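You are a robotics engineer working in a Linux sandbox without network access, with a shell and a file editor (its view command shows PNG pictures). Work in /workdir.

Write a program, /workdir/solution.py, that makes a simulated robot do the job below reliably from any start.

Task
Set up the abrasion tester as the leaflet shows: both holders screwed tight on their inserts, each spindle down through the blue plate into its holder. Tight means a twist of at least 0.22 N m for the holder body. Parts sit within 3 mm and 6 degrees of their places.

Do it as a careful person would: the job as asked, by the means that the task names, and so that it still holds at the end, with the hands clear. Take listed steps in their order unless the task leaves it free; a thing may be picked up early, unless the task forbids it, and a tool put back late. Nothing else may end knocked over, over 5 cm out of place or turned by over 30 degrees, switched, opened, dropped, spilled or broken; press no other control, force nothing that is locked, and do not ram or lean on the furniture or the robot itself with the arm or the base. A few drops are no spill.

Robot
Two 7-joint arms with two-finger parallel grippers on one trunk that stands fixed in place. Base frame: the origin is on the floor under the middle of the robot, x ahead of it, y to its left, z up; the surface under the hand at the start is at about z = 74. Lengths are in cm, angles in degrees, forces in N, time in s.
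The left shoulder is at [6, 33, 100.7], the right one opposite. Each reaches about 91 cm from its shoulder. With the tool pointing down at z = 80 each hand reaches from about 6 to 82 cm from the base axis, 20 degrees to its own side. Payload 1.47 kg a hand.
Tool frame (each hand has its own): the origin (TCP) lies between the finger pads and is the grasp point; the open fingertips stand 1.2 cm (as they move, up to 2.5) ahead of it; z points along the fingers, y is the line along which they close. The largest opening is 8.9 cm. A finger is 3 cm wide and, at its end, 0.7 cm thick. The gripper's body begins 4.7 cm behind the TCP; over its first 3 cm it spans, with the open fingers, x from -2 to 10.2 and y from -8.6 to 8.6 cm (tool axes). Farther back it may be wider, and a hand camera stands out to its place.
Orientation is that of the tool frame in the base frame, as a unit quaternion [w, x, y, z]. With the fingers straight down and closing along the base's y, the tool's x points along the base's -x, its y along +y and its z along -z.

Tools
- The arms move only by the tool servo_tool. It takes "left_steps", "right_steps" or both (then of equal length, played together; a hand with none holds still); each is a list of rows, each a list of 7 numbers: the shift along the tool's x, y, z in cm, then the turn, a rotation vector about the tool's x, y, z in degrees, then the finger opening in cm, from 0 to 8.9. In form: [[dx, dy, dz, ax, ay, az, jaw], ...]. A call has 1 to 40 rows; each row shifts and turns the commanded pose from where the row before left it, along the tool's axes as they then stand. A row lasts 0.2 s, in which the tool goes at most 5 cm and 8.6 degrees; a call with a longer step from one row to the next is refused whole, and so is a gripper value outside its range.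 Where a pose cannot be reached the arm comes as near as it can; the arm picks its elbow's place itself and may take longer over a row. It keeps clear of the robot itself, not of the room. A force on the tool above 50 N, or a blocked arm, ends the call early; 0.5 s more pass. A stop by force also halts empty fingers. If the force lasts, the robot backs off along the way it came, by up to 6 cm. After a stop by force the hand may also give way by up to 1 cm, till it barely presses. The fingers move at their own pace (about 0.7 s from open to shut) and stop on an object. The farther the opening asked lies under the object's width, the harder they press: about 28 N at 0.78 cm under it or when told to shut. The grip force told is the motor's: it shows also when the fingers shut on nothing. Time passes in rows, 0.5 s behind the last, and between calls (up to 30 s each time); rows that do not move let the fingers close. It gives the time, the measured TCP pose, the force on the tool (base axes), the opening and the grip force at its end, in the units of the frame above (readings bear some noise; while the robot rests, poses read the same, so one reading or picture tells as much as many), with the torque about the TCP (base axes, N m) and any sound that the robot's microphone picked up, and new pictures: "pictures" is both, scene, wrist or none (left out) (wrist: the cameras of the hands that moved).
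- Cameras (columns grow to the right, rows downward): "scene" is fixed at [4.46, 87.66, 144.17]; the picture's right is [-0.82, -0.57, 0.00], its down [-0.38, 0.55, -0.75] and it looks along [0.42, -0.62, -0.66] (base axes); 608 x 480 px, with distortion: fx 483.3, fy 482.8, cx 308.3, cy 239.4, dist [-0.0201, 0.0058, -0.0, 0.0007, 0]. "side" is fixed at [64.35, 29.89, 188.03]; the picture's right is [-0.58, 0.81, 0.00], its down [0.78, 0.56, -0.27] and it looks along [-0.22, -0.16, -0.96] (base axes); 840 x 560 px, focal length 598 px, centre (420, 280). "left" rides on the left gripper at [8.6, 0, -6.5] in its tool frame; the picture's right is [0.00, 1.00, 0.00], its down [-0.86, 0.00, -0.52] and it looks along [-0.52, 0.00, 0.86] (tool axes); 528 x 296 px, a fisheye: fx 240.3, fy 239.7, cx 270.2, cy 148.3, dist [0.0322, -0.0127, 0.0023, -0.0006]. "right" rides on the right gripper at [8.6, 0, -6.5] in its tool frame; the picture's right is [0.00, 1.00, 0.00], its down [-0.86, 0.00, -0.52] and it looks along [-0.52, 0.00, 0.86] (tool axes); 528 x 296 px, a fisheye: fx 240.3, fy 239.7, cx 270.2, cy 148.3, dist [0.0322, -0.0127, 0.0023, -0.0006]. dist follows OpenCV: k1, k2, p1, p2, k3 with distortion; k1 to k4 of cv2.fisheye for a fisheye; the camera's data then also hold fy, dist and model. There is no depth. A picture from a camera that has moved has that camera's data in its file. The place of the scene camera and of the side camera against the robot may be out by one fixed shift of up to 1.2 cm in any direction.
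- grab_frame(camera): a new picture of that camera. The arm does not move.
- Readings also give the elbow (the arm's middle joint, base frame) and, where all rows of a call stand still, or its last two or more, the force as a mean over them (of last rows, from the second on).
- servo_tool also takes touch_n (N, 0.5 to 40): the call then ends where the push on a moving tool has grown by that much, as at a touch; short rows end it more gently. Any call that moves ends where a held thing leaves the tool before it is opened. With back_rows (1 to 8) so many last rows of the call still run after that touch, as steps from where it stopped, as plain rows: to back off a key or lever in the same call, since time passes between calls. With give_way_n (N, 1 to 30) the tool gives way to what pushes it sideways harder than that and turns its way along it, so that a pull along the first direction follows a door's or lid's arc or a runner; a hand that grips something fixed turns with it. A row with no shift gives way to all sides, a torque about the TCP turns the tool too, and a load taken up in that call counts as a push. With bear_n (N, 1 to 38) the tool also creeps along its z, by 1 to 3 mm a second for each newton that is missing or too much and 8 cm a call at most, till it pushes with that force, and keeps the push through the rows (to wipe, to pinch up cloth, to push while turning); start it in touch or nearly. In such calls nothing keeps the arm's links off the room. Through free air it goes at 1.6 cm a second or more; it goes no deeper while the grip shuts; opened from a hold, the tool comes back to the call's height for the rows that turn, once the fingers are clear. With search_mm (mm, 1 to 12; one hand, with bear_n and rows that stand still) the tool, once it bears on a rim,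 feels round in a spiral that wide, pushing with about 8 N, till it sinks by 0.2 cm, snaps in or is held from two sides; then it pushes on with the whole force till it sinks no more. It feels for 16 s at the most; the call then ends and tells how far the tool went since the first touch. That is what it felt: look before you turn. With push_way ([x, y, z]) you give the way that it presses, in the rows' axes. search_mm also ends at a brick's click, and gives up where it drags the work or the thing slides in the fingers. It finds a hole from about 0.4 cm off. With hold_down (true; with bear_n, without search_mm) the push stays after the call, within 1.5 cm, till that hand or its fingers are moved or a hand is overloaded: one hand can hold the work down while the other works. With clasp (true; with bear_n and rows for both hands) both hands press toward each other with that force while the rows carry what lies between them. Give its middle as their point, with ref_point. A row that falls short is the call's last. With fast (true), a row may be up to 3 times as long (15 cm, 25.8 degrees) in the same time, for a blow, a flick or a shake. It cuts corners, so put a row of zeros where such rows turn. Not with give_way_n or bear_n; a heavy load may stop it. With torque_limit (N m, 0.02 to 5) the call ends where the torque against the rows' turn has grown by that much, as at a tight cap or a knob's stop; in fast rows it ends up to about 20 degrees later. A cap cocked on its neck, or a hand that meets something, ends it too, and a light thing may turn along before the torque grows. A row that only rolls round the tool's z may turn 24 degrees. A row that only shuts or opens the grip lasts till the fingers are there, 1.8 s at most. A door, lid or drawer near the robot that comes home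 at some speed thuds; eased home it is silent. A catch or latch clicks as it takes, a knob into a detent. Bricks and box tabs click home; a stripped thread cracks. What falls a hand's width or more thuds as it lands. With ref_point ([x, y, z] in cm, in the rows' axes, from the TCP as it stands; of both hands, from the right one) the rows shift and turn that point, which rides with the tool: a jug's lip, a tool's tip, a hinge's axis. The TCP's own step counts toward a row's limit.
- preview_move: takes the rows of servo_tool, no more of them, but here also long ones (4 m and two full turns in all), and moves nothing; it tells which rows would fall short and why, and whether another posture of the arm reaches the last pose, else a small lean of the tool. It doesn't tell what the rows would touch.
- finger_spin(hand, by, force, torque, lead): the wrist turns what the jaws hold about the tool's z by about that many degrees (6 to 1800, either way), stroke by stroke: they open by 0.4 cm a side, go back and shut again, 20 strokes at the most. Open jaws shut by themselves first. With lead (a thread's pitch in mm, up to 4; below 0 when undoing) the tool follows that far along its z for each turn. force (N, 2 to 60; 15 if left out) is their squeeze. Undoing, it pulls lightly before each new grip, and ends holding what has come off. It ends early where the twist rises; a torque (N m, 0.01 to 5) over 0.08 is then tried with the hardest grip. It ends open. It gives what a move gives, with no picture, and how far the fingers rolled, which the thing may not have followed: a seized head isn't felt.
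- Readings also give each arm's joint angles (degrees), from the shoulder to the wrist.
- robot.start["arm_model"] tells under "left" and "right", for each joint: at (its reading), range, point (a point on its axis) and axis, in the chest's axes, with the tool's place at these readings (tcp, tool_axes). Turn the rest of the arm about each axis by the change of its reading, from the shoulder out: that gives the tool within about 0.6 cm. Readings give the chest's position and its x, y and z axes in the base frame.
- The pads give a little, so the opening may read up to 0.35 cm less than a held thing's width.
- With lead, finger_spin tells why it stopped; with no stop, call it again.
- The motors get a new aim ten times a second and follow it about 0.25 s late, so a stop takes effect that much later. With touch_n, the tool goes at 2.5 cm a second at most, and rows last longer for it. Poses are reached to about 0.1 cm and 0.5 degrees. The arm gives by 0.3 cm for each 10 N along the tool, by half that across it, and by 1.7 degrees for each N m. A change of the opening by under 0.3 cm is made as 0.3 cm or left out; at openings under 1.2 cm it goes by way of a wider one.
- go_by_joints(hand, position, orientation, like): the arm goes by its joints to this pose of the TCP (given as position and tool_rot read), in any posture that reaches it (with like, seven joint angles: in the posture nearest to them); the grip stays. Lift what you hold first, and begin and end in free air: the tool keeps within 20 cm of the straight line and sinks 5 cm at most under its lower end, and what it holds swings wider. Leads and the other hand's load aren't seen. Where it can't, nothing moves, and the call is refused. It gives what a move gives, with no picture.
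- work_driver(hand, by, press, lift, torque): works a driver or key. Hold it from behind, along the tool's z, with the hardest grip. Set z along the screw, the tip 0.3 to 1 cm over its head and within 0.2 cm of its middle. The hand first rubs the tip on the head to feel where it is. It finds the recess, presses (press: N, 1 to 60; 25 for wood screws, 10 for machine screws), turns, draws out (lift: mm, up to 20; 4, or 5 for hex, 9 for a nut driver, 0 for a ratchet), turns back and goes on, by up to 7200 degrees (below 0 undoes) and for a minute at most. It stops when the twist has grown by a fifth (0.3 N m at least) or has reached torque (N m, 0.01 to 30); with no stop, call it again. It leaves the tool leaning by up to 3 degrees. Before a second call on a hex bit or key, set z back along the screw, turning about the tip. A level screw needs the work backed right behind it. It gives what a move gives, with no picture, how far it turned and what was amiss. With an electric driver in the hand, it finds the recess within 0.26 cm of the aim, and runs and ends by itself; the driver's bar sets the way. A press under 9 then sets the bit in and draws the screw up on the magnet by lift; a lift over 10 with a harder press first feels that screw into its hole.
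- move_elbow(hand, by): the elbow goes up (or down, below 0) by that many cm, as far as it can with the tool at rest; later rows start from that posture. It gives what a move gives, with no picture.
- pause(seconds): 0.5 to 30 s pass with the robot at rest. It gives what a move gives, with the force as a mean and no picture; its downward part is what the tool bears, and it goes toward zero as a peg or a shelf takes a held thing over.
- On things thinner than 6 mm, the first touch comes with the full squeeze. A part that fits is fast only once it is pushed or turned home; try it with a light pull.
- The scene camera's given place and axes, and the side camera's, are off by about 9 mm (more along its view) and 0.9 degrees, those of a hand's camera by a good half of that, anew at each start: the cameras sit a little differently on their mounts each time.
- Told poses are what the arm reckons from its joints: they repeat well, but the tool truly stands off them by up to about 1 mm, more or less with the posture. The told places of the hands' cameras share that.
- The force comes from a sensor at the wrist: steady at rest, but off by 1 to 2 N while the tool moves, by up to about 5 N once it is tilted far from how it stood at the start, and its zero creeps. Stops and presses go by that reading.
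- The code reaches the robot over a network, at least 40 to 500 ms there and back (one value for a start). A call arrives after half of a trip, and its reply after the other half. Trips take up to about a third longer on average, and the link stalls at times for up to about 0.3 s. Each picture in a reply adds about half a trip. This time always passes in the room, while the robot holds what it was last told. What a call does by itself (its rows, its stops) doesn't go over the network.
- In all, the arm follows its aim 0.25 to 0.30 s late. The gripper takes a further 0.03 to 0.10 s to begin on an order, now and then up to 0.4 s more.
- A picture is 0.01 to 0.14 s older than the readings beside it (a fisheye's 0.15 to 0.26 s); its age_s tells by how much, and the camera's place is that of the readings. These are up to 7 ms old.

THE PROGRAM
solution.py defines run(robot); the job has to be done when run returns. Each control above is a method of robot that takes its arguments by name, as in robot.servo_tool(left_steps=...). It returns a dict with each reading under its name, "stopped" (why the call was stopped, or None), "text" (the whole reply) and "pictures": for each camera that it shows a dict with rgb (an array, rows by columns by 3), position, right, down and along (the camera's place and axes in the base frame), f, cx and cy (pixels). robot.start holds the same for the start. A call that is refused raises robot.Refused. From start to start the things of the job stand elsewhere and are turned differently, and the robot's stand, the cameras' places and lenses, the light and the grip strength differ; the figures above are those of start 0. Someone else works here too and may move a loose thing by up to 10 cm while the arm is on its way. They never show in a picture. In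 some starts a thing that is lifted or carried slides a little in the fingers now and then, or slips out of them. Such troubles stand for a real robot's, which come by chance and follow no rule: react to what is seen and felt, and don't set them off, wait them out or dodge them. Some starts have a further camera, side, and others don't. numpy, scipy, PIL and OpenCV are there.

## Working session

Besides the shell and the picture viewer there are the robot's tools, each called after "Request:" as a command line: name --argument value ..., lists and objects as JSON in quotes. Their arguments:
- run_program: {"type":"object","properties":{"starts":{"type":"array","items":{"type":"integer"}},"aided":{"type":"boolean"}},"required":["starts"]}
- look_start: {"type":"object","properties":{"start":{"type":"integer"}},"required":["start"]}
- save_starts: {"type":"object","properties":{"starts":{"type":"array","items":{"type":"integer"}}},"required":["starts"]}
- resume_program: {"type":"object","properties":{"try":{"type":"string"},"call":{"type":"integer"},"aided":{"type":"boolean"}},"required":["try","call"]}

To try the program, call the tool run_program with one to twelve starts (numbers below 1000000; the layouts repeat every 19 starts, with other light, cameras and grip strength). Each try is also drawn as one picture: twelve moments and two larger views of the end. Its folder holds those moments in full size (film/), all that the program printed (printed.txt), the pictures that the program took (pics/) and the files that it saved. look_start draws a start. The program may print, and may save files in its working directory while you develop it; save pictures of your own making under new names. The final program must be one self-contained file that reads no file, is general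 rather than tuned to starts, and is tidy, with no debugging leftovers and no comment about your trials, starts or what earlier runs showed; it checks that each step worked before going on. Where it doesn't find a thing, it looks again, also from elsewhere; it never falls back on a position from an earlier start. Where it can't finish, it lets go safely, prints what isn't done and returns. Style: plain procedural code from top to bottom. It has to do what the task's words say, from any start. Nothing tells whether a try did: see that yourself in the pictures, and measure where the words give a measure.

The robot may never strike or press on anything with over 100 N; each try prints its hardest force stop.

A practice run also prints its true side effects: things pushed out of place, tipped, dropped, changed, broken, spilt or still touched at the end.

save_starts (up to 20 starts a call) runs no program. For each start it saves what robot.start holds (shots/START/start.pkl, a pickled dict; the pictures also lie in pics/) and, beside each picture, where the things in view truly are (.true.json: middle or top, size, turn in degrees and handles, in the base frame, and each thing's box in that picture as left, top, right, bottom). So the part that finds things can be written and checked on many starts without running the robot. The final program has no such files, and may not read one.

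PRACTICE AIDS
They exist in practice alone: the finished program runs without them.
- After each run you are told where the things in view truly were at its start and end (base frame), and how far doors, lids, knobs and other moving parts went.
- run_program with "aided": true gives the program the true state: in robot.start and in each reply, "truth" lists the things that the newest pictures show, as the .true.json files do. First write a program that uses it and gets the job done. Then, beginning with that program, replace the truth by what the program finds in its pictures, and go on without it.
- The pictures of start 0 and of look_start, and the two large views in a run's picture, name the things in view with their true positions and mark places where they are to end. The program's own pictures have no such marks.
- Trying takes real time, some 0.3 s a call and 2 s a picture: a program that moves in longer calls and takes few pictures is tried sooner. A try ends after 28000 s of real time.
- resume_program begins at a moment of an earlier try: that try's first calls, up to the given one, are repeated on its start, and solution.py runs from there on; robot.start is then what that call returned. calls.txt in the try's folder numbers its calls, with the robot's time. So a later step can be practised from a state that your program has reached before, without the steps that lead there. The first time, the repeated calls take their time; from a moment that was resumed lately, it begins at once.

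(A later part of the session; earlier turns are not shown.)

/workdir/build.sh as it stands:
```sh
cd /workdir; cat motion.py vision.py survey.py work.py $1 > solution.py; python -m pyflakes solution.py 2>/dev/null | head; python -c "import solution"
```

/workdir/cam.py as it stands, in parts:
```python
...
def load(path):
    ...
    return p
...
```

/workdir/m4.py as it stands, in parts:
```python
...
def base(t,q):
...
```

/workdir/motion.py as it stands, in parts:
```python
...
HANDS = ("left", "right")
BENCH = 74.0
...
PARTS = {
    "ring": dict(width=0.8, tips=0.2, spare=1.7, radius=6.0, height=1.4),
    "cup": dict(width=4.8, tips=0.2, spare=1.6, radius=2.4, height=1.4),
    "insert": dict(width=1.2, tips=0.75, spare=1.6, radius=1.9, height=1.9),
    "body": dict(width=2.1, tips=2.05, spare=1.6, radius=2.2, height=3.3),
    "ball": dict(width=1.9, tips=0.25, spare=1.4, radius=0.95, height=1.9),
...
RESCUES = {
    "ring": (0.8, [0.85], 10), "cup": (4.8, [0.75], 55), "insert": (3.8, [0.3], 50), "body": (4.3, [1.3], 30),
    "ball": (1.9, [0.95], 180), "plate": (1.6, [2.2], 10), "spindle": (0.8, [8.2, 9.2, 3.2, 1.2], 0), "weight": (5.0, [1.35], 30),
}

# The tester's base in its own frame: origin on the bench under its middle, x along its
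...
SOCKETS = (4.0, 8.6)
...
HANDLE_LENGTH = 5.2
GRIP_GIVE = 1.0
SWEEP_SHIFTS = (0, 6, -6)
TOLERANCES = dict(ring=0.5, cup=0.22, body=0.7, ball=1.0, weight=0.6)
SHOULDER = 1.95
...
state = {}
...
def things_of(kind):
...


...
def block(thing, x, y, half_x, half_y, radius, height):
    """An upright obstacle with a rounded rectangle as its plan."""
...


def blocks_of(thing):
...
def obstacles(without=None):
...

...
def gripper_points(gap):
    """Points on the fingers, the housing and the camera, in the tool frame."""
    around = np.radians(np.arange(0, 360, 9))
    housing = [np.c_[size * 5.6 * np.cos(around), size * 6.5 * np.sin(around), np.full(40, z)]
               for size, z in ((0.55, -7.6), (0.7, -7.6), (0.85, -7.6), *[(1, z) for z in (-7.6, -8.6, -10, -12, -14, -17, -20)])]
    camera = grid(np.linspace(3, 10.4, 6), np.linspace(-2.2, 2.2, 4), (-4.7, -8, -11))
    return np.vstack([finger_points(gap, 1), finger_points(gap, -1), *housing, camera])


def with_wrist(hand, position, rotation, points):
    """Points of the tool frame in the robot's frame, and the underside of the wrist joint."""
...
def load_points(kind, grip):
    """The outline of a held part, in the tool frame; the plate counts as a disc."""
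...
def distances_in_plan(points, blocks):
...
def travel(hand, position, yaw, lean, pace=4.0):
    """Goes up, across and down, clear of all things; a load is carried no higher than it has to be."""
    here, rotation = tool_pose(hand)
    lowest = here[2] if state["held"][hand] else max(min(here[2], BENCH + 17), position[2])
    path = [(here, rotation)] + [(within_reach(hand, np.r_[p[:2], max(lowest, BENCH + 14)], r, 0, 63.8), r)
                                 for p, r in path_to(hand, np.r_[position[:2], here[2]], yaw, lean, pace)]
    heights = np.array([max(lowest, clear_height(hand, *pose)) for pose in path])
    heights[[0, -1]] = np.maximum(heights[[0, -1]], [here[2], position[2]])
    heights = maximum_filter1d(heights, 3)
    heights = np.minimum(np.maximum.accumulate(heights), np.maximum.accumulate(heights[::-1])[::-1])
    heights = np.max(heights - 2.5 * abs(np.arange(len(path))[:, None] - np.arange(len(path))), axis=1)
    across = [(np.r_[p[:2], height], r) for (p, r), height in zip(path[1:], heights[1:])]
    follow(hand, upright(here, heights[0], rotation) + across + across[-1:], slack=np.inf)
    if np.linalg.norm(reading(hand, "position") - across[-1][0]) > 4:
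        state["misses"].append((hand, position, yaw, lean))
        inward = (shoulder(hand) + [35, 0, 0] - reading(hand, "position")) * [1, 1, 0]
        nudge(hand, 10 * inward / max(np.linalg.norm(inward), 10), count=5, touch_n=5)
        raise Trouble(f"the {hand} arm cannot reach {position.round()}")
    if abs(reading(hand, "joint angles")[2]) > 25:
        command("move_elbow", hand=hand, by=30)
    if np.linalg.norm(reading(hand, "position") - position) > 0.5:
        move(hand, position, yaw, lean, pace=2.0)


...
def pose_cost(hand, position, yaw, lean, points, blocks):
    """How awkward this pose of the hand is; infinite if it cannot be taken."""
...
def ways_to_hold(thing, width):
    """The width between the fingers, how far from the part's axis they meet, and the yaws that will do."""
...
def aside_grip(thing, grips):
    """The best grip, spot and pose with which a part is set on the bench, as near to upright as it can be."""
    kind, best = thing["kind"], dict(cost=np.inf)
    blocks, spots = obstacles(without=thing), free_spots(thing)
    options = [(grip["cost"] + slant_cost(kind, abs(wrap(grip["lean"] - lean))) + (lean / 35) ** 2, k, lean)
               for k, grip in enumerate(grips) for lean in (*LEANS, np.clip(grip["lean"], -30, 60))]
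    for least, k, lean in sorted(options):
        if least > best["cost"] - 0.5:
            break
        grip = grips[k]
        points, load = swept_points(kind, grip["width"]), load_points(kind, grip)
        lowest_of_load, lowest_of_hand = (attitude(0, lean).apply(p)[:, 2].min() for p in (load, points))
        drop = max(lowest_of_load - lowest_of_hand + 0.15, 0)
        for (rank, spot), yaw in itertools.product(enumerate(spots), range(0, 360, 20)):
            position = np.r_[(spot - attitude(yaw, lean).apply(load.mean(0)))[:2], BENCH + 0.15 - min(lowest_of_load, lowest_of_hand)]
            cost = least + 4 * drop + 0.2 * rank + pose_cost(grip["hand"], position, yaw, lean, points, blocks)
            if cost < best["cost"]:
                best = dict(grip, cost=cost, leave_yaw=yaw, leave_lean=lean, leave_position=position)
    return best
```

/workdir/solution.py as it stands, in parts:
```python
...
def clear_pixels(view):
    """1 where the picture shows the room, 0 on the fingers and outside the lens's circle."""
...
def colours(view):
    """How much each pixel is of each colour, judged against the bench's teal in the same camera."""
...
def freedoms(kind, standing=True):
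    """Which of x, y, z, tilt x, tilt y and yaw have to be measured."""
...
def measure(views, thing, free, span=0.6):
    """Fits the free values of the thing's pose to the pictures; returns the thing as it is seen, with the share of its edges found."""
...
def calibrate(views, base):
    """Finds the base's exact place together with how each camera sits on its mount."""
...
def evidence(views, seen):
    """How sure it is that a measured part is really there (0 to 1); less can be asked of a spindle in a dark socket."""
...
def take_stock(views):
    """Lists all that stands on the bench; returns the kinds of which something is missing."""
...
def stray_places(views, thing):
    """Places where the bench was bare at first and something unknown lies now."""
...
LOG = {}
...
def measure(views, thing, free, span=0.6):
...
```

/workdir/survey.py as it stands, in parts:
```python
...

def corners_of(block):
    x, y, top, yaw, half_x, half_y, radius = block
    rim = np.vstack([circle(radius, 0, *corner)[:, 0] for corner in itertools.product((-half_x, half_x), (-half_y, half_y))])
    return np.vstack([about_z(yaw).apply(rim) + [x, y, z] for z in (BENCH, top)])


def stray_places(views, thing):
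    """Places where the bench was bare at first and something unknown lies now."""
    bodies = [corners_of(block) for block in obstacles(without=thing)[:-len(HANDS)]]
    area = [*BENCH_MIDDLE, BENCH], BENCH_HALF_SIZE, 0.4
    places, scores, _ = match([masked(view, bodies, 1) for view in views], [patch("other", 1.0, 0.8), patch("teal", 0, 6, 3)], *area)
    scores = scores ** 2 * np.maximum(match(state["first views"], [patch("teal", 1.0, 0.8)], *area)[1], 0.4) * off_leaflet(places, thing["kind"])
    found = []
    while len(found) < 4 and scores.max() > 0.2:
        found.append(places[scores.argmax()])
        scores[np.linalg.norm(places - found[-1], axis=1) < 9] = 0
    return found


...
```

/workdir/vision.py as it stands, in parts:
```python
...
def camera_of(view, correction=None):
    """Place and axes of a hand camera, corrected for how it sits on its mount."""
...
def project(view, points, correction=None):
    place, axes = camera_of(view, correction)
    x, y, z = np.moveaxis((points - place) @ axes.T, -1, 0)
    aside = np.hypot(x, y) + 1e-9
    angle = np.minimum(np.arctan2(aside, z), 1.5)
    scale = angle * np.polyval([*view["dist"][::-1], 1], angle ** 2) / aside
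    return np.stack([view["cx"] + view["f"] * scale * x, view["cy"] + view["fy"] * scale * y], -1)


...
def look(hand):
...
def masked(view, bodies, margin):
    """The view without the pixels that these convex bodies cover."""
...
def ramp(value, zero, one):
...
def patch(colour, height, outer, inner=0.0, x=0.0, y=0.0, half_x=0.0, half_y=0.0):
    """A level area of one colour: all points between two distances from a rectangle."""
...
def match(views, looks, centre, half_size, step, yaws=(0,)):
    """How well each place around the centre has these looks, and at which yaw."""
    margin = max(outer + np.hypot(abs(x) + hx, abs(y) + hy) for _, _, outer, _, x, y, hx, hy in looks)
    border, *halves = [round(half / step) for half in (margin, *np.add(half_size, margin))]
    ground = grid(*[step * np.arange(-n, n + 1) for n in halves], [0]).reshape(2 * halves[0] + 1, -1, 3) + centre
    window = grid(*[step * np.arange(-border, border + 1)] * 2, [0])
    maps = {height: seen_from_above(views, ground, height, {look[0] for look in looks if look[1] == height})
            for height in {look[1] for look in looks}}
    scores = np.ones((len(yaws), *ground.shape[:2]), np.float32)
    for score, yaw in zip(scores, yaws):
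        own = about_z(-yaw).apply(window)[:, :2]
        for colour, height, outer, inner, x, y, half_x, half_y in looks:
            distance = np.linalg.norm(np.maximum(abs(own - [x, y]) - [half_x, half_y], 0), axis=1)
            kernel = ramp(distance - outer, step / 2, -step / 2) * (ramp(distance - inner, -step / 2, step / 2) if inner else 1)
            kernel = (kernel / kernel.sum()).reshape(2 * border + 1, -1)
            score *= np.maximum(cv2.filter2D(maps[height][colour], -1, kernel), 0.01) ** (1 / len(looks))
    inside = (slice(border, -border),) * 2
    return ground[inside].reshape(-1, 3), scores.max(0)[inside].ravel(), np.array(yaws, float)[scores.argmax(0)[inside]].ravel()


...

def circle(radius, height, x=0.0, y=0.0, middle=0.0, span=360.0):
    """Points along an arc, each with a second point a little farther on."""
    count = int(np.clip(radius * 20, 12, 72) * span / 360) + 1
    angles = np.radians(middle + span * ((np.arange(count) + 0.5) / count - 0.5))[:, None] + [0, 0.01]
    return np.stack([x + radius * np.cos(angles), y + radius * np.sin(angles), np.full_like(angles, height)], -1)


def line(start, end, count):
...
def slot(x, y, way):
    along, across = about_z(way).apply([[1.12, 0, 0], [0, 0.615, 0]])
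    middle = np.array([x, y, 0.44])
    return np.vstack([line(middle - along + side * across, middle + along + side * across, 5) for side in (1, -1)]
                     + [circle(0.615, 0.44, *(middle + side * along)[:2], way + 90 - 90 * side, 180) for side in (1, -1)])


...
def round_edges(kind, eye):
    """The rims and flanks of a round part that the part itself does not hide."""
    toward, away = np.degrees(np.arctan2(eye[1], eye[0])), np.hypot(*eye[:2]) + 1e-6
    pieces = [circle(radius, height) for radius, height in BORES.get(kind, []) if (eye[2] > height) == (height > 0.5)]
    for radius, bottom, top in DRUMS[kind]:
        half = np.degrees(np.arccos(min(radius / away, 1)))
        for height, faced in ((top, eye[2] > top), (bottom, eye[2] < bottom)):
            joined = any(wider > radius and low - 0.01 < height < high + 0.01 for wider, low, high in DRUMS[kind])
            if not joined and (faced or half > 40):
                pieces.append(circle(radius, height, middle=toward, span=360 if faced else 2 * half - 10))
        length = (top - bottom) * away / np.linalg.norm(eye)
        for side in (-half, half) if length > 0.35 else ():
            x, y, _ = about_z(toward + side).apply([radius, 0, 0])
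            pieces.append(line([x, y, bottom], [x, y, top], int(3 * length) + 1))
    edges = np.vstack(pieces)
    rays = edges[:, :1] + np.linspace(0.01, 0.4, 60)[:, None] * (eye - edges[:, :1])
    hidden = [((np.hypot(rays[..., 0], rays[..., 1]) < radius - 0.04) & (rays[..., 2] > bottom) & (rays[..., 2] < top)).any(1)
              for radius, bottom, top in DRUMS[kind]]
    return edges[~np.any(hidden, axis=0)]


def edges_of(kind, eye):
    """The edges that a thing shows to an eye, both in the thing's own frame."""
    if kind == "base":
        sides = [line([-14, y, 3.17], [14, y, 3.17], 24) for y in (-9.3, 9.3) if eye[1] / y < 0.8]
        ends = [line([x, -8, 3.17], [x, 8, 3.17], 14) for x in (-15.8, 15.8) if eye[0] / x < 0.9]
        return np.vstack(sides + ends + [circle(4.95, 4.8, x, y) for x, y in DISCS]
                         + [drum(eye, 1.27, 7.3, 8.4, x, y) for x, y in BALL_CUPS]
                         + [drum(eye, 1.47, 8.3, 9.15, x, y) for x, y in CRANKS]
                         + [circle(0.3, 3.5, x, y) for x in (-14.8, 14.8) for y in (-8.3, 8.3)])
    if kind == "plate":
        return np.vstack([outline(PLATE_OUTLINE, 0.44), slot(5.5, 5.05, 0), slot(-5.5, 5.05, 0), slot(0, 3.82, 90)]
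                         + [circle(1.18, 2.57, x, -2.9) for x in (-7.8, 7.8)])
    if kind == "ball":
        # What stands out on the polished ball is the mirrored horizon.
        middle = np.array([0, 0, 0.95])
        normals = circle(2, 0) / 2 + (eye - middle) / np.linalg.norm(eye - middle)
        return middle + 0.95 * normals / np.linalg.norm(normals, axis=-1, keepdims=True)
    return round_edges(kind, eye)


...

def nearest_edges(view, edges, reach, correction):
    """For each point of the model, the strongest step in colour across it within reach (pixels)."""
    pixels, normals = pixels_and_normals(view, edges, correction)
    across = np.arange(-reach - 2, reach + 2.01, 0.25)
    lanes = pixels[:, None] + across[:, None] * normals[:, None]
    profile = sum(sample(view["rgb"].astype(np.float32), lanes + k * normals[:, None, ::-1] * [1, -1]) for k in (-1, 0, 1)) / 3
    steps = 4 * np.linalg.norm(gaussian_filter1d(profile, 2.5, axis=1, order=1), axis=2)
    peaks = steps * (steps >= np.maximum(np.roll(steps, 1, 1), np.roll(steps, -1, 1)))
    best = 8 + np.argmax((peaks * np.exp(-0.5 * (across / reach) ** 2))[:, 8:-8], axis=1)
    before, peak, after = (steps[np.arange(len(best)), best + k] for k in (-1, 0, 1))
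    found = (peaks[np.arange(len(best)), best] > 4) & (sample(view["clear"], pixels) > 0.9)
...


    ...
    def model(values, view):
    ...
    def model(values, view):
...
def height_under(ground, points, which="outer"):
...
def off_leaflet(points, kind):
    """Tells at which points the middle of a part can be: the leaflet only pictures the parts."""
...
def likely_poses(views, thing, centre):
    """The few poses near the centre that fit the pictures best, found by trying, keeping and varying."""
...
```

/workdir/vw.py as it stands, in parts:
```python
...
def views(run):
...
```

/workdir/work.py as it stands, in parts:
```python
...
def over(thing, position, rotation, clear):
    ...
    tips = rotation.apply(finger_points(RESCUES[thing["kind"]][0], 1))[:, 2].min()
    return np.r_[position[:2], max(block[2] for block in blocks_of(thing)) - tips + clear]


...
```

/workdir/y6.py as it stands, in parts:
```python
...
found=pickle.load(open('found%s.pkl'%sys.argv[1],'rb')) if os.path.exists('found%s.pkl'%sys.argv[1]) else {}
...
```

```bash
cd /workdir; f=$(grep -l "cannot reach" runs/045_*/out.txt); echo $f; grep -B4 -A10 "cannot reach" $f | cut -c1-220; n=$(grep "cannot reach" $f | cut -d' ' -f1); grep -E "^($((n-3))|$((n-2))|$((n-1))|$n) " $(dirname $f)/log.txt | cut -c1-260
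```

```text
runs/045_start115/out.txt
199 442   lowered True [-0.02  0.02  0.01] [-1.2  1.1 -0.5] 1.22
203 447   see see_closely insert [-0.03  0.03  0.  ] sh 0.75 ev 0.80 err [-0.08 -0.06  0.05] tilt 0/0
203 447 plan body [45.8 -6.2 74. ] slant 0 [67.9 29.  79.9] left lean 0/0 pad [0.  0.  2.5] yaws 320 0 cost 0.0
204 451 ODD servo_tool None ['right hand out of reach, approached as far as the arm can: row 8 (row 8: the arm is stretched; short by 1.0 cm and 0.0 degrees)']
205 456 TROUBLE the right arm cannot reach [ 30. -63. 103.]
207 464 move_elbow right [-18. -21. -29. 125. -10.  74.  10.] [-45. -18.  -5. 125.  -2.  73.   2.] 1.5s
209 471 move_elbow left [  1.  30.  52. 100. -25.  64.  21.] [ 23.  22.  25. 101. -10.  60.  11.] 1.5s
211 473   see see_closely body [-0.05 -0.06  0.  ] sh 0.87 ev 0.76 err [ 0.   -0.01  0.05] tilt 0/0
221 490   see aim cup [-0.01 -0.05  0.  ] sh 0.71  err [ 0.05 -0.03  0.  ] tilt 0/0
221 490   see aim body [0.   0.   0.01] sh 0.69  err [ 0.02 -0.01  0.04] tilt 0/0
221 490   aim slide 0.00 
226 498   lowered True [0.03 0.04 0.04] [ 0.1  0.  -0.3] 2.2
230 503   see see_closely body [0.08 0.07 0.  ] sh 0.86 ev 0.81 err [ 0.03 -0.06  0.05] tilt 0/0
234 515   down on body left disc [-0.09  0.02] off [ 0.1  -0.02] sh 0.77 true [0.14 0.06] tilt 0
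334 725   tight True 0.12204583504008326
202 447 r move<rise<place 5 [ 0.51 -0.   -1.41 -0.14 -0.   -0.05] jaw 8.0 -> [51.92 28.55 86.79] [59.7 19.7] F [-1.2  0.8 -0.4] T [-0.09 -0.2  -0.07] gap 8.06 [ 42  56  20  59 -18  49   1] 
204 451 r travel<park<take_turn 35 [-20.64  75.35 -24.22 -18.65 -19.74 109.  ] jaw 8.0 -> [ 51.93  28.42 101.68] [59.8 20.2] F [-1.2  0.6  0. ] T [-0.07 -0.19 -0.06] gap 8.06 [ 50  64  19  18 -16  79  -4] 
205 456 r nudge<travel<park<take_turn 8 [-8.82  3.44 -3.22  0.    0.    0.  ] jaw 8.0 -> [ 50.12  18.63 101.67] [59.8 20. ] F [-1.2  0.7 -0.1] T [-0.08 -0.19 -0.05] gap 8.06 [31 27 23 81 -9 54 -6] 
```

```bash
cd /workdir; python - <<'E'
m=open('motion.py').read()
if not m.startswith('"""'):
    m='''"""Sets up the abrasion tester in the leaflet's order.

The hand cameras survey the bench and are calibrated on the tester's base. Each part is then taken with a
grip that is planned clear of everything else, set in its place and measured there; a part that has moved
or slipped is searched for and taken again. Lengths are in cm, angles in degrees, forces in N.
"""

'''+m
open('motion.py','w').write(m)
E
sh build.sh; python - <<'E'
import ast,collections
src=open('/workdir/solution.py').read(); t=ast.parse(src)
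loads=collections.Counter(n.id for n in ast.walk(t) if isinstance(n,ast.Name) and isinstance(n.ctx,ast.Load))
top=[]
for n in t.body:
    if isinstance(n,(ast.FunctionDef,ast.ClassDef)): top.append(n.name)
    elif isinstance(n,ast.Assign): top+= [x.id for x in n.targets]
    elif isinstance(n,(ast.Import,ast.ImportFrom)): top+=[a.asname or a.name for a in n.names]
print('unused top',[x for x in top if not loads[x]], 'dups',[k for k,c in collections.Counter(top).items() if c>1])
for f in ast.walk(t):
    if isinstance(f,ast.FunctionDef):
        L={n.id for n in ast.walk(f) if isinstance(n,ast.Name) and isinstance(n.ctx,ast.Load)}
        S={n.id for n in ast.walk(f) if isinstance(n,ast.Name) and isinstance(n.ctx,ast.Store)}|{a.arg for a in f.args.args}
        if S-L-{'_'}: print('unused local',f.name,S-L-{'_'})
        sh=S&set(top)
        if sh: print('shadows',f.name,sh)
print(max(len(l) for l in src.split('\n')), sum(len(l)>130 for l in src.split('\n')), len(src.split('\n')))
E
grep -n "#" solution.py | cut -c1-140; grep -n -E "print|open\(|truth|pickle" solution.py; grep -n '"score"\|score=' solution.py
```

```text
unused top ['run'] dups []
shadows pose_cost {'place'}
shadows project {'place'}
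unused local match {'score'}
shadows match {'look'}
shadows circle {'middle'}
shadows slot {'middle'}
shadows edges_of {'middle'}
shadows corners_of {'block'}
shadows stray_places {'block'}
shadows over {'block'}
145 15 1671
22:# Per kind of part (cm): the width that is gripped, the height of the fingertips over the
23:# part's foot, how much wider the fingers open, and the part's radius and height.
35:# For a part that lies in any way: the width that is gripped, how far up its axis the pads may meet
36:# it, and the slant (degrees) from which it still falls back on its foot.
42:# The tester's base in its own frame: origin on the bench under its middle, x along its
43:# length, y toward the three pins.
50:# The leaflet's steps: the part, the thing that it goes on, its places in that thing's frame, and
51:# three heights over the bench: of its foot in place, of the first thing that the foot can meet
52:# on the way down, and of a ledge that the fingertips cannot pass.
93:# ---------------------------------------------------------------- arms
259:# ---------------------------------------------------------------- keeping clear
423:# ---------------------------------------------------------------- choosing grips
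585:# ---------------------------------------------------------------- cameras
686:# ---------------------------------------------------------------- finding things by their colours
764:# ---------------------------------------------------------------- measuring things by their edges
766:# The round parts as stacks of cylinders (radius, bottom, top), the rims of their bores (radius,
767:# height), and the height below which a part that stands in its place is hidden.
854:        # What stands out on the polished ball is the mirrored horizon.
974:# ---------------------------------------------------------------- finding a part however it lies
1127:# ---------------------------------------------------------------- surveying the bench
1214:# ---------------------------------------------------------------- finding a lost part
1295:# ---------------------------------------------------------------- picking and placing
1415:# ---------------------------------------------------------------- screwing and centring
1550:# ---------------------------------------------------------------- the job
1654:            print(f"The hands are not clear: {trouble}.")
1669:        print(f"Stopped because {reason}. Not done: the steps for {', '.join(step[0] for step in steps)}.")
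754:        thing = dict(kind=kind, at=places[best].copy(), yaw=yaws[best], score=scores[best])
```

```bash
cd /workdir; awk 'length>128 {print FILENAME":"FNR": "$0}' motion.py vision.py survey.py work.py
```

```text
motion.py:39:     "ball": (1.9, [0.95], 180), "plate": (1.6, [2.2], 10), "spindle": (0.8, [8.2, 9.2, 3.2, 1.2], 0), "weight": (5.0, [1.35], 30),
motion.py:329:                for size, z in ((0.55, -7.6), (0.7, -7.6), (0.85, -7.6), *[(1, z) for z in (-7.6, -8.6, -10, -12, -14, -17, -20)])]
motion.py:363:     points = with_wrist(hand, position, rotation, np.vstack([points, load_points(thing["kind"], thing["grip"])]) if thing else points)
motion.py:365:     lacking = np.max(blocks[:, 2] - points[:, 2:], where=distances_in_plan(points, blocks) < 1.8, initial=BENCH - points[:, 2].min())
motion.py:430:     return dict(hand=hand, width=width, pad=np.array(pad), height=height, aside=aside, lean=lean, take_lean=take_lean, in_tool=in_tool)
motion.py:461:                  for arm, place, tried_yaw, tried_lean in state["misses"] if arm == hand and np.linalg.norm((place - position)[:2]) < 4)
motion.py:462:     return (3 * np.sum(np.maximum(1.5 - gaps, 0) ** 2) + 300 * np.sum(np.maximum(0.12 - gaps, 0)) + 0.4 * max(max(reach) - 59, 0)
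motion.py:471:     return np.array([pose_cost(grip["hand"], position, yaw, grip["lean"], points, blocks) for position, yaw in zip(positions, yaws)])
motion.py:488:     for lean, hand, (width, aside, yaws) in itertools.product((0, 12, 20, 28, 36), HANDS, ways_to_hold(thing, PARTS[kind]["width"])):
motion.py:522:                 cost = (askew / 9) ** 2 + (take_lean / 35) ** 2 + abs(x) + 0.6 / depth + 3 * (width == HANDLE_LENGTH or height != heights[0])
motion.py:548:     room = distances_in_plan(spots, obstacles(without=thing)).min(1) - PARTS[thing["kind"]]["radius"] - 4 * (thing["kind"] == "spindle")
motion.py:578:             position = np.r_[(spot - attitude(yaw, lean).apply(load.mean(0)))[:2], BENCH + 0.15 - min(lowest_of_load, lowest_of_hand)]
vision.py:312:         targets = [nearest_edges(view, edges, reach, correction) for view in views for edges, correction in [model(values, view)]]
vision.py:355:     """Fits the free values of the thing's pose to the pictures; returns the thing as it is seen, with the share of its edges found."""
vision.py:425:             shows = ramp(facing * np.sum(turns[:, :, 2] * toward, 1) / np.linalg.norm(toward, axis=1), 0.2, 0.5) if facing else 1
vision.py:476:     floor = np.unique(np.vstack([np.c_[floor[:, :2], height_under(ground, floor, which)] for which in ("outer", "inner")]), axis=0)
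survey.py:29:     for hand, spots in (("right", [(40, -28), (72, -28), (70, 2), (40, 2)]), ("left", [(40, 28), (72, 28), (70, 60), (40, 60)])):
survey.py:60:     return [dict(kind="spindle", at=placed_at(stand, [x, 0, STAND_TOP]), yaw=0.0) for stand in things_of("stand") for x in SOCKETS]
survey.py:108:     sightings += [measure(views, guess, freedoms(kind, standing=kind == "ball"), 0) for guess in likely_poses(views, thing, point)]
survey.py:126:     places, scores, _ = match([masked(view, bodies, 1) for view in views], [patch("other", 1.0, 0.8), patch("teal", 0, 6, 3)], *area)
survey.py:127:     scores = scores ** 2 * np.maximum(match(state["first views"], [patch("teal", 1.0, 0.8)], *area)[1], 0.4) * off_leaflet(places, thing["kind"])
```

```bash
cd /workdir; mkdir -p old/045; cp motion.py vision.py survey.py work.py old/045/; python - <<'E'
def edit(name, pairs):
    s=open(name).read()
    for a,b in pairs:
        assert s.count(a)==1,(name,a,s.count(a))
        s=s.replace(a,b)
    open(name,'w').write(s)
edit('motion.py',[
('''"body": (4.3, [1.3], 30),
    "ball": (1.9, [0.95], 180), "plate": (1.6, [2.2], 10), "spindle": (0.8, [8.2, 9.2, 3.2, 1.2], 0), "weight": (5.0, [1.35], 30),
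''','''"body": (4.3, [1.3], 30),
    "ball": (1.9, [0.95], 180), "plate": (1.6, [2.2], 10), "spindle": (0.8, [8.2, 9.2, 3.2, 1.2], 0),
    "weight": (5.0, [1.35], 30),
'''),
('''    housing = [np.c_[size * 5.6 * np.cos(around), size * 6.5 * np.sin(around), np.full(40, z)]
               for size, z in ((0.55, -7.6), (0.7, -7.6), (0.85, -7.6), *[(1, z) for z in (-7.6, -8.6, -10, -12, -14, -17, -20)])]
''','''    sections = [(size, -7.6) for size in (0.55, 0.7, 0.85)] + [(1, z) for z in (-7.6, -8.6, -10, -12, -14, -17, -20)]
    housing = [np.c_[size * 5.6 * np.cos(around), size * 6.5 * np.sin(around), np.full(40, z)] for size, z in sections]
'''),
('''    points = with_wrist(hand, position, rotation, np.vstack([points, load_points(thing["kind"], thing["grip"])]) if thing else points)
    blocks = obstacles(without=thing)[:-len(HANDS)]
    lacking = np.max(blocks[:, 2] - points[:, 2:], where=distances_in_plan(points, blocks) < 1.8, initial=BENCH - points[:, 2].min())
    return position[2] + lacking + 1.8
''','''    if thing:
        points = np.vstack([points, load_points(thing["kind"], thing["grip"])])
    points, blocks = with_wrist(hand, position, rotation, points), obstacles(without=thing)[:-len(HANDS)]
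    near = distances_in_plan(points, blocks) < 1.8
    return position[2] + np.max(blocks[:, 2] - points[:, 2:], where=near, initial=BENCH - points[:, 2].min()) + 1.8
'''),
('''aside=aside, lean=lean, take_lean=take_lean, in_tool=in_tool)''','''aside=aside, lean=lean, take_lean=take_lean,
                in_tool=in_tool)'''),
('''                 for arm, place, tried_yaw, tried_lean in state["misses"] if arm == hand and np.linalg.norm((place - position)[:2]) < 4)
    return (3 * np.sum(np.maximum(1.5 - gaps, 0) ** 2) + 300 * np.sum(np.maximum(0.12 - gaps, 0)) + 0.4 * max(max(reach) - 59, 0)
            + 0.2 * max(28 - min(reach), 0) + (turn / 150) ** 4 + turn / 600 + 0.6 * max(turn - 150, 0) + failed)
''','''                 for arm, spot, tried_yaw, tried_lean in state["misses"]
                 if arm == hand and np.linalg.norm((spot - position)[:2]) < 4)
    cramped = 3 * np.sum(np.maximum(1.5 - gaps, 0) ** 2) + 300 * np.sum(np.maximum(0.12 - gaps, 0))
    strained = 0.4 * max(max(reach) - 59, 0) + 0.2 * max(28 - min(reach), 0)
    twisted = (turn / 150) ** 4 + turn / 600 + 0.6 * max(turn - 150, 0)
    return cramped + strained + twisted + failed
'''),
('''    return np.array([pose_cost(grip["hand"], position, yaw, grip["lean"], points, blocks) for position, yaw in zip(positions, yaws)])''',
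'''    return np.array([pose_cost(grip["hand"], position, yaw, grip["lean"], points, blocks)
                     for position, yaw in zip(positions, yaws)])'''),
('''    for lean, hand, (width, aside, yaws) in itertools.product((0, 12, 20, 28, 36), HANDS, ways_to_hold(thing, PARTS[kind]["width"])):''',
'''    ways = ways_to_hold(thing, PARTS[kind]["width"])
    for lean, hand, (width, aside, yaws) in itertools.product((0, 12, 20, 28, 36), HANDS, ways):'''),
('''abs(x) + 0.6 / depth + 3 * (width == HANDLE_LENGTH or height != heights[0])
''','''abs(x) + 0.6 / depth
                cost += 3 * (width == HANDLE_LENGTH or height != heights[0])
'''),
('''    room = distances_in_plan(spots, obstacles(without=thing)).min(1) - PARTS[thing["kind"]]["radius"] - 4 * (thing["kind"] == "spindle")
''','''    needed = PARTS[thing["kind"]]["radius"] + 4 * (thing["kind"] == "spindle")
    room = distances_in_plan(spots, obstacles(without=thing)).min(1) - needed
'''),
('''        drop = max(lowest_of_load - lowest_of_hand + 0.15, 0)
''','''        drop, height = max(lowest_of_load - lowest_of_hand + 0.15, 0), BENCH + 0.15 - min(lowest_of_load, lowest_of_hand)
'''),
('''[:2], BENCH + 0.15 - min(lowest_of_load, lowest_of_hand)]''','''[:2], height]'''),
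])
edit('vision.py',[
('''        targets = [nearest_edges(view, edges, reach, correction) for view in views for edges, correction in [model(values, view)]]''',
'''        targets = [nearest_edges(view, *model(values, view), reach) for view in views]'''),
('def nearest_edges(view, edges, reach, correction):','def nearest_edges(view, edges, correction, reach):'),
('''"""Fits the free values of the thing's pose to the pictures; returns the thing as it is seen, with the share of its edges found."""''',
'''"""Fits the free values of the thing's pose to the pictures; returns it as seen, with the share of its edges found."""'''),
('''            shows = ramp(facing * np.sum(turns[:, :, 2] * toward, 1) / np.linalg.norm(toward, axis=1), 0.2, 0.5) if facing else 1
''','''            from_above = np.sum(turns[:, :, 2] * toward, 1) / np.linalg.norm(toward, axis=1)
            shows = ramp(facing * from_above, 0.2, 0.5) if facing else 1
'''),
('''    floor = np.unique(np.vstack([np.c_[floor[:, :2], height_under(ground, floor, which)] for which in ("outer", "inner")]), axis=0)
''','''    levels = [np.c_[floor[:, :2], height_under(ground, floor, which)] for which in ("outer", "inner")]
    floor = np.unique(np.vstack(levels), axis=0)
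'''),
(', yaw=yaws[best], score=scores[best])',', yaw=yaws[best])'),
('''    place, axes = camera_of(view, correction)
    x, y, z = np.moveaxis((points - place) @ axes.T, -1, 0)''','''    eye, axes = camera_of(view, correction)
    x, y, z = np.moveaxis((points - eye) @ axes.T, -1, 0)'''),
('''{look[0] for look in looks if look[1] == height})
            for height in {look[1] for look in looks}}''','''{area[0] for area in looks if area[1] == height})
            for height in {area[1] for area in looks}}'''),
('x=0.0, y=0.0, middle=0.0, span=360.0','x=0.0, y=0.0, toward=0.0, span=360.0'),
('np.radians(middle + span *','np.radians(toward + span *'),
('circle(radius, height, middle=toward, span','circle(radius, height, toward=toward, span'),
('''    middle = np.array([x, y, 0.44])
    return np.vstack([line(middle - along + side * across, middle + along + side * across, 5) for side in (1, -1)]
                     + [circle(0.615, 0.44, *(middle + side * along)[:2]''','''    centre = np.array([x, y, 0.44])
    return np.vstack([line(centre - along + side * across, centre + along + side * across, 5) for side in (1, -1)]
                     + [circle(0.615, 0.44, *(centre + side * along)[:2]'''),
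('''        middle = np.array([0, 0, 0.95])
        normals = circle(2, 0) / 2 + (eye - middle) / np.linalg.norm(eye - middle)
        return middle + 0.95''','''        centre = np.array([0, 0, 0.95])
        normals = circle(2, 0) / 2 + (eye - centre) / np.linalg.norm(eye - centre)
        return centre + 0.95'''),
])
edit('survey.py',[
('''    for hand, spots in (("right", [(40, -28), (72, -28), (70, 2), (40, 2)]), ("left", [(40, 28), (72, 28), (70, 60), (40, 60)])):''',
'''    for hand, spots in SWEEP_SPOTS.items():'''),
('''yaw=0.0) for stand in things_of("stand") for x in SOCKETS]''','''yaw=0.0)
            for stand in things_of("stand") for x in SOCKETS]'''),
('''standing=kind == "ball"), 0) for guess in likely_poses(views, thing, point)]''','''standing=kind == "ball"), 0)
                  for guess in likely_poses(views, thing, point)]'''),
('''def corners_of(block):
    x, y, top, yaw, half_x, half_y, radius = block
''','''def corners_of(x, y, top, yaw, half_x, half_y, radius):
'''),
('[corners_of(block) for block in','[corners_of(*obstacle) for obstacle in'),
('''    places, scores, _ = match([masked(view, bodies, 1) for view in views], [patch("other", 1.0, 0.8), patch("teal", 0, 6, 3)], *area)
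    scores = scores ** 2 * np.maximum(match(state["first views"], [patch("teal", 1.0, 0.8)], *area)[1], 0.4) * off_leaflet(places, thing["kind"])
''','''    views = [masked(view, bodies, 1) for view in views]
    places, scores, _ = match(views, [patch("other", 1.0, 0.8), patch("teal", 0, 6, 3)], *area)
    was_bare = match(state["first views"], [patch("teal", 1.0, 0.8)], *area)[1]
    scores = scores ** 2 * np.maximum(was_bare, 0.4) * off_leaflet(places, thing["kind"])
'''),
])
edit('motion.py',[('SWEEP_SHIFTS = (0, 6, -6)\n','''SWEEP_SPOTS = dict(right=[(40, -28), (72, -28), (70, 2), (40, 2)], left=[(40, 28), (72, 28), (70, 60), (40, 60)])
SWEEP_SHIFTS = (0, 6, -6)
''')])
edit('work.py',[('max(block[2] for block in blocks_of(thing))','max(obstacle[2] for obstacle in blocks_of(thing))')])
E
grep -n "middle=" *.py | grep -v "^solution\|^old\|sol_" | grep -E "^(motion|vision|survey|work)"; sh build.sh aided.py; python mock.py | tail -2; cat y6.py | head -30; cat two.sh
```

```text
325 0 GIVEUP a weight does not stay over the middle of its disc

from samples import *
import sys
exec(open('survey.py').read()+open('work.py').read())
np.set_printoptions(precision=1,suppress=True,linewidth=200)
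S=pickle.load(open('samples.pkl','rb'))
class R: start=pickle.load(open('shots/0/start.pkl','rb'))
import os
found=pickle.load(open('found%s.pkl'%sys.argv[1],'rb')) if os.path.exists('found%s.pkl'%sys.argv[1]) else {}
for i in range(int(sys.argv[1]),len(S),2):
    s=S[i]; state.update(s['state']); state['robot']=R; kind=s['kind']; c=np.array(s['true']['centre'])
    state['misses']=[]; state['first places']=[t['at'] for t in views('runs/031_start%s/views.pkl'%s['run'])[30]['state']['things'] if t['kind'] in PARTS and t['at'][2]<74.3] if 0 else [np.r_[t['centre'][:2],74] for t in s['views'][0]['truth'] if NAMES[t['name']] in PARTS and t['centre'][2]<76 and t['centre'][2]>70]
    thing=dict(kind=kind,yaw=s['true']['yaw']+10 if kind=='plate' else 0,at=c)
    if i not in found:
        V=use(s)[-4:]; state['misses']=[]
        centre=s['start'] if len(s['views'])==4 else np.r_[c[:2]+[2,-1.5],74]
        C=[measure(V,g,freedoms(kind,kind=='ball'),0) for g in likely_poses(V,thing,centre)]
        found[i]=surest([dict(m,evidence=evidence(V,m)) for m in C])
    m=found[i]; err=np.linalg.norm(placed_at(m,[0,0,PARTS[kind]['height']/2])-c)
    head='%d %s %d z%.1f ev %.2f err %.2f'%(i,kind,s['true']['tilt'],c[2],m['evidence'],err)
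    if err>.5: print(head,'LOST'); continue
    thing.update(at_rest(thing,m,[])); 
    state['things']=[t for t in state['things'] if not t.get('gone') and not (t['kind']==kind and not t.get('set'))]+[thing]
    base=things_of('base')[0]; step=[x for x in STEPS if x[0]==kind][0]
    spots=step[2] if step[1]=='base' else DISCS if step[1]=='cup' else [(x,y+.9) for x,y in BUSHINGS]
    goals=[dict(at=np.r_[placed_at(base,[*spots[0],0])[:2],74+step[3]],yaw=base['yaw'],ledge=74+step[5])]
    t=time.time()
    try:
        _,goal,g=next_move(kind,goals,None)
        print(head,'->',g['hand'][0],'lean %.0f/%.0f'%(g['take_lean'],g['lean']),g['pad'],'aside %.0f'%g['leave_lean'] if goal is None else 'direct','cost %.1f %.0fs'%(g['cost'],time.time()-t),flush=True)
    except GiveUp as e: print(head,'GIVEUP',flush=True)
export OMP_NUM_THREADS=1 OPENBLAS_NUM_THREADS=1; python $1 0 > o0.txt 2>&1 & python $1 1 > o1.txt 2>&1; wait; cat o0.txt o1.txt | sort -k2,2 -k1,1n
```

```bash
cd /workdir; head -8 samples.py; cat o0.txt o1.txt > o_prev.txt; grep -c . o_prev.txt; grep -c GIVEUP o_prev.txt; timeout 560 sh two.sh y6.py > o_new.txt; grep -c . o_new.txt; grep -E "GIVEUP|LOST|Error|Trace" o_new.txt; echo prev; grep -E "GIVEUP|LOST" o_prev.txt
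```

```text
from dev import *
def load_samples():
    out=[]
    for f in sorted(glob.glob('/workdir/runs/031_*/views.pkl')):
        V=views(f); groups={}
        for v in V:
            s=v['state'].get('sample')
            if s and v['tag']=='view_of': groups.setdefault(s[3],[]).append(v)
75
7
75
5 ball 28 z78.3 ev 0.55 err 13.11 LOST
66 cup 90 z76.4 ev 0.54 err 15.72 LOST
26 insert 0 z79.7 ev 0.82 err 6.11 LOST
68 insert 0 z79.7 ev 0.57 err 8.00 LOST
29 weight 0 z85.4 ev 0.48 err 1.52 LOST
prev
12 weight 90 z76.5 ev 0.82 err 0.11 GIVEUP
26 insert 0 z79.7 ev 0.82 err 6.11 LOST
30 spindle 42 z77.8 ev 0.63 err 0.12 GIVEUP
44 ball 38 z74.9 ev 0.70 err 0.20 GIVEUP
46 spindle 84 z79.8 ev 0.68 err 0.10 GIVEUP
66 cup 90 z76.4 ev 0.54 err 15.72 LOST
68 insert 0 z79.7 ev 0.57 err 8.00 LOST
70 ball 63 z74.9 ev 0.68 err 0.10 GIVEUP
5 ball 28 z78.3 ev 0.55 err 13.11 LOST
29 weight 0 z85.4 ev 0.48 err 1.52 LOST
53 ball 69 z74.9 ev 0.69 err 0.12 GIVEUP
59 spindle 84 z85.0 ev 0.71 err 0.18 GIVEUP
```

```bash
cd /workdir; sh build.sh; cat > z11.py <<'E'
import pickle, numpy as np, glob
from vw import *
import solution as S
from scipy.spatial.transform import Rotation
V=views('runs/045_start122/views.pkl')
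class R: start=pickle.load(open('shots/1/start.pkl','rb'))
def use(vs, st):
    out=[]
    for v in vs:
        w={k:np.array(x) if isinstance(x,list) else x for k,x in v['pic'].items()}
        w.update(hand=v['hand'],tool=(v['pos'],Rotation.from_quat(v['quat'])),gap=v['gap']); w['clear']=S.clear_pixels(w); w['colours']=S.colours(w); out.append(w)
    return out
st=V[24]['state']; S.state.update(st); S.state['robot']=R
sw=use(V[:8],st); S.state['first views']=sw
ball=S.things_of('ball')[0]
print(ball['at'], S.stray_places(sw, ball))
print(S.take_stock(sw))
print(S.calibrate(use(V[:22],st), S.things_of('base')[0]))
for k in ('cup','ring','plate','ball'):
    t=S.things_of(k)[0]; P=S.likely_poses(sw, t, t['at']); print(k, t['at'].round(1), P[0]['at'].round(1), round(S.evidence(sw, S.measure(sw,P[0],S.freedoms(k,k=='ball'),0)),2))
E
python z11.py
```

```text
[62.   8.5 74. ] [array([62. ,  8.6, 74. ]), array([35.6, 65.4, 74. ]), array([42.8, 59.8, 74. ]), array([34.8, 55. , 74. ])]
[]
0.7961517010596765
cup [28.5 22.8 74. ] [28.4 22.7 74.2] 0.67
ring [37.2 60.  74. ] [37.3 60.1 74. ] 0.68
plate [62.4 48.8 74. ] [62.3 48.8 74.1] 0.75
ball [62.   8.5 74. ] [62.1  8.4 74. ] 0.7
```

```bash
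cd /workdir; sh build.sh; cp solution.py old/clean046.py; grep -c "LOG\|truth" solution.py
```

```text
0
```

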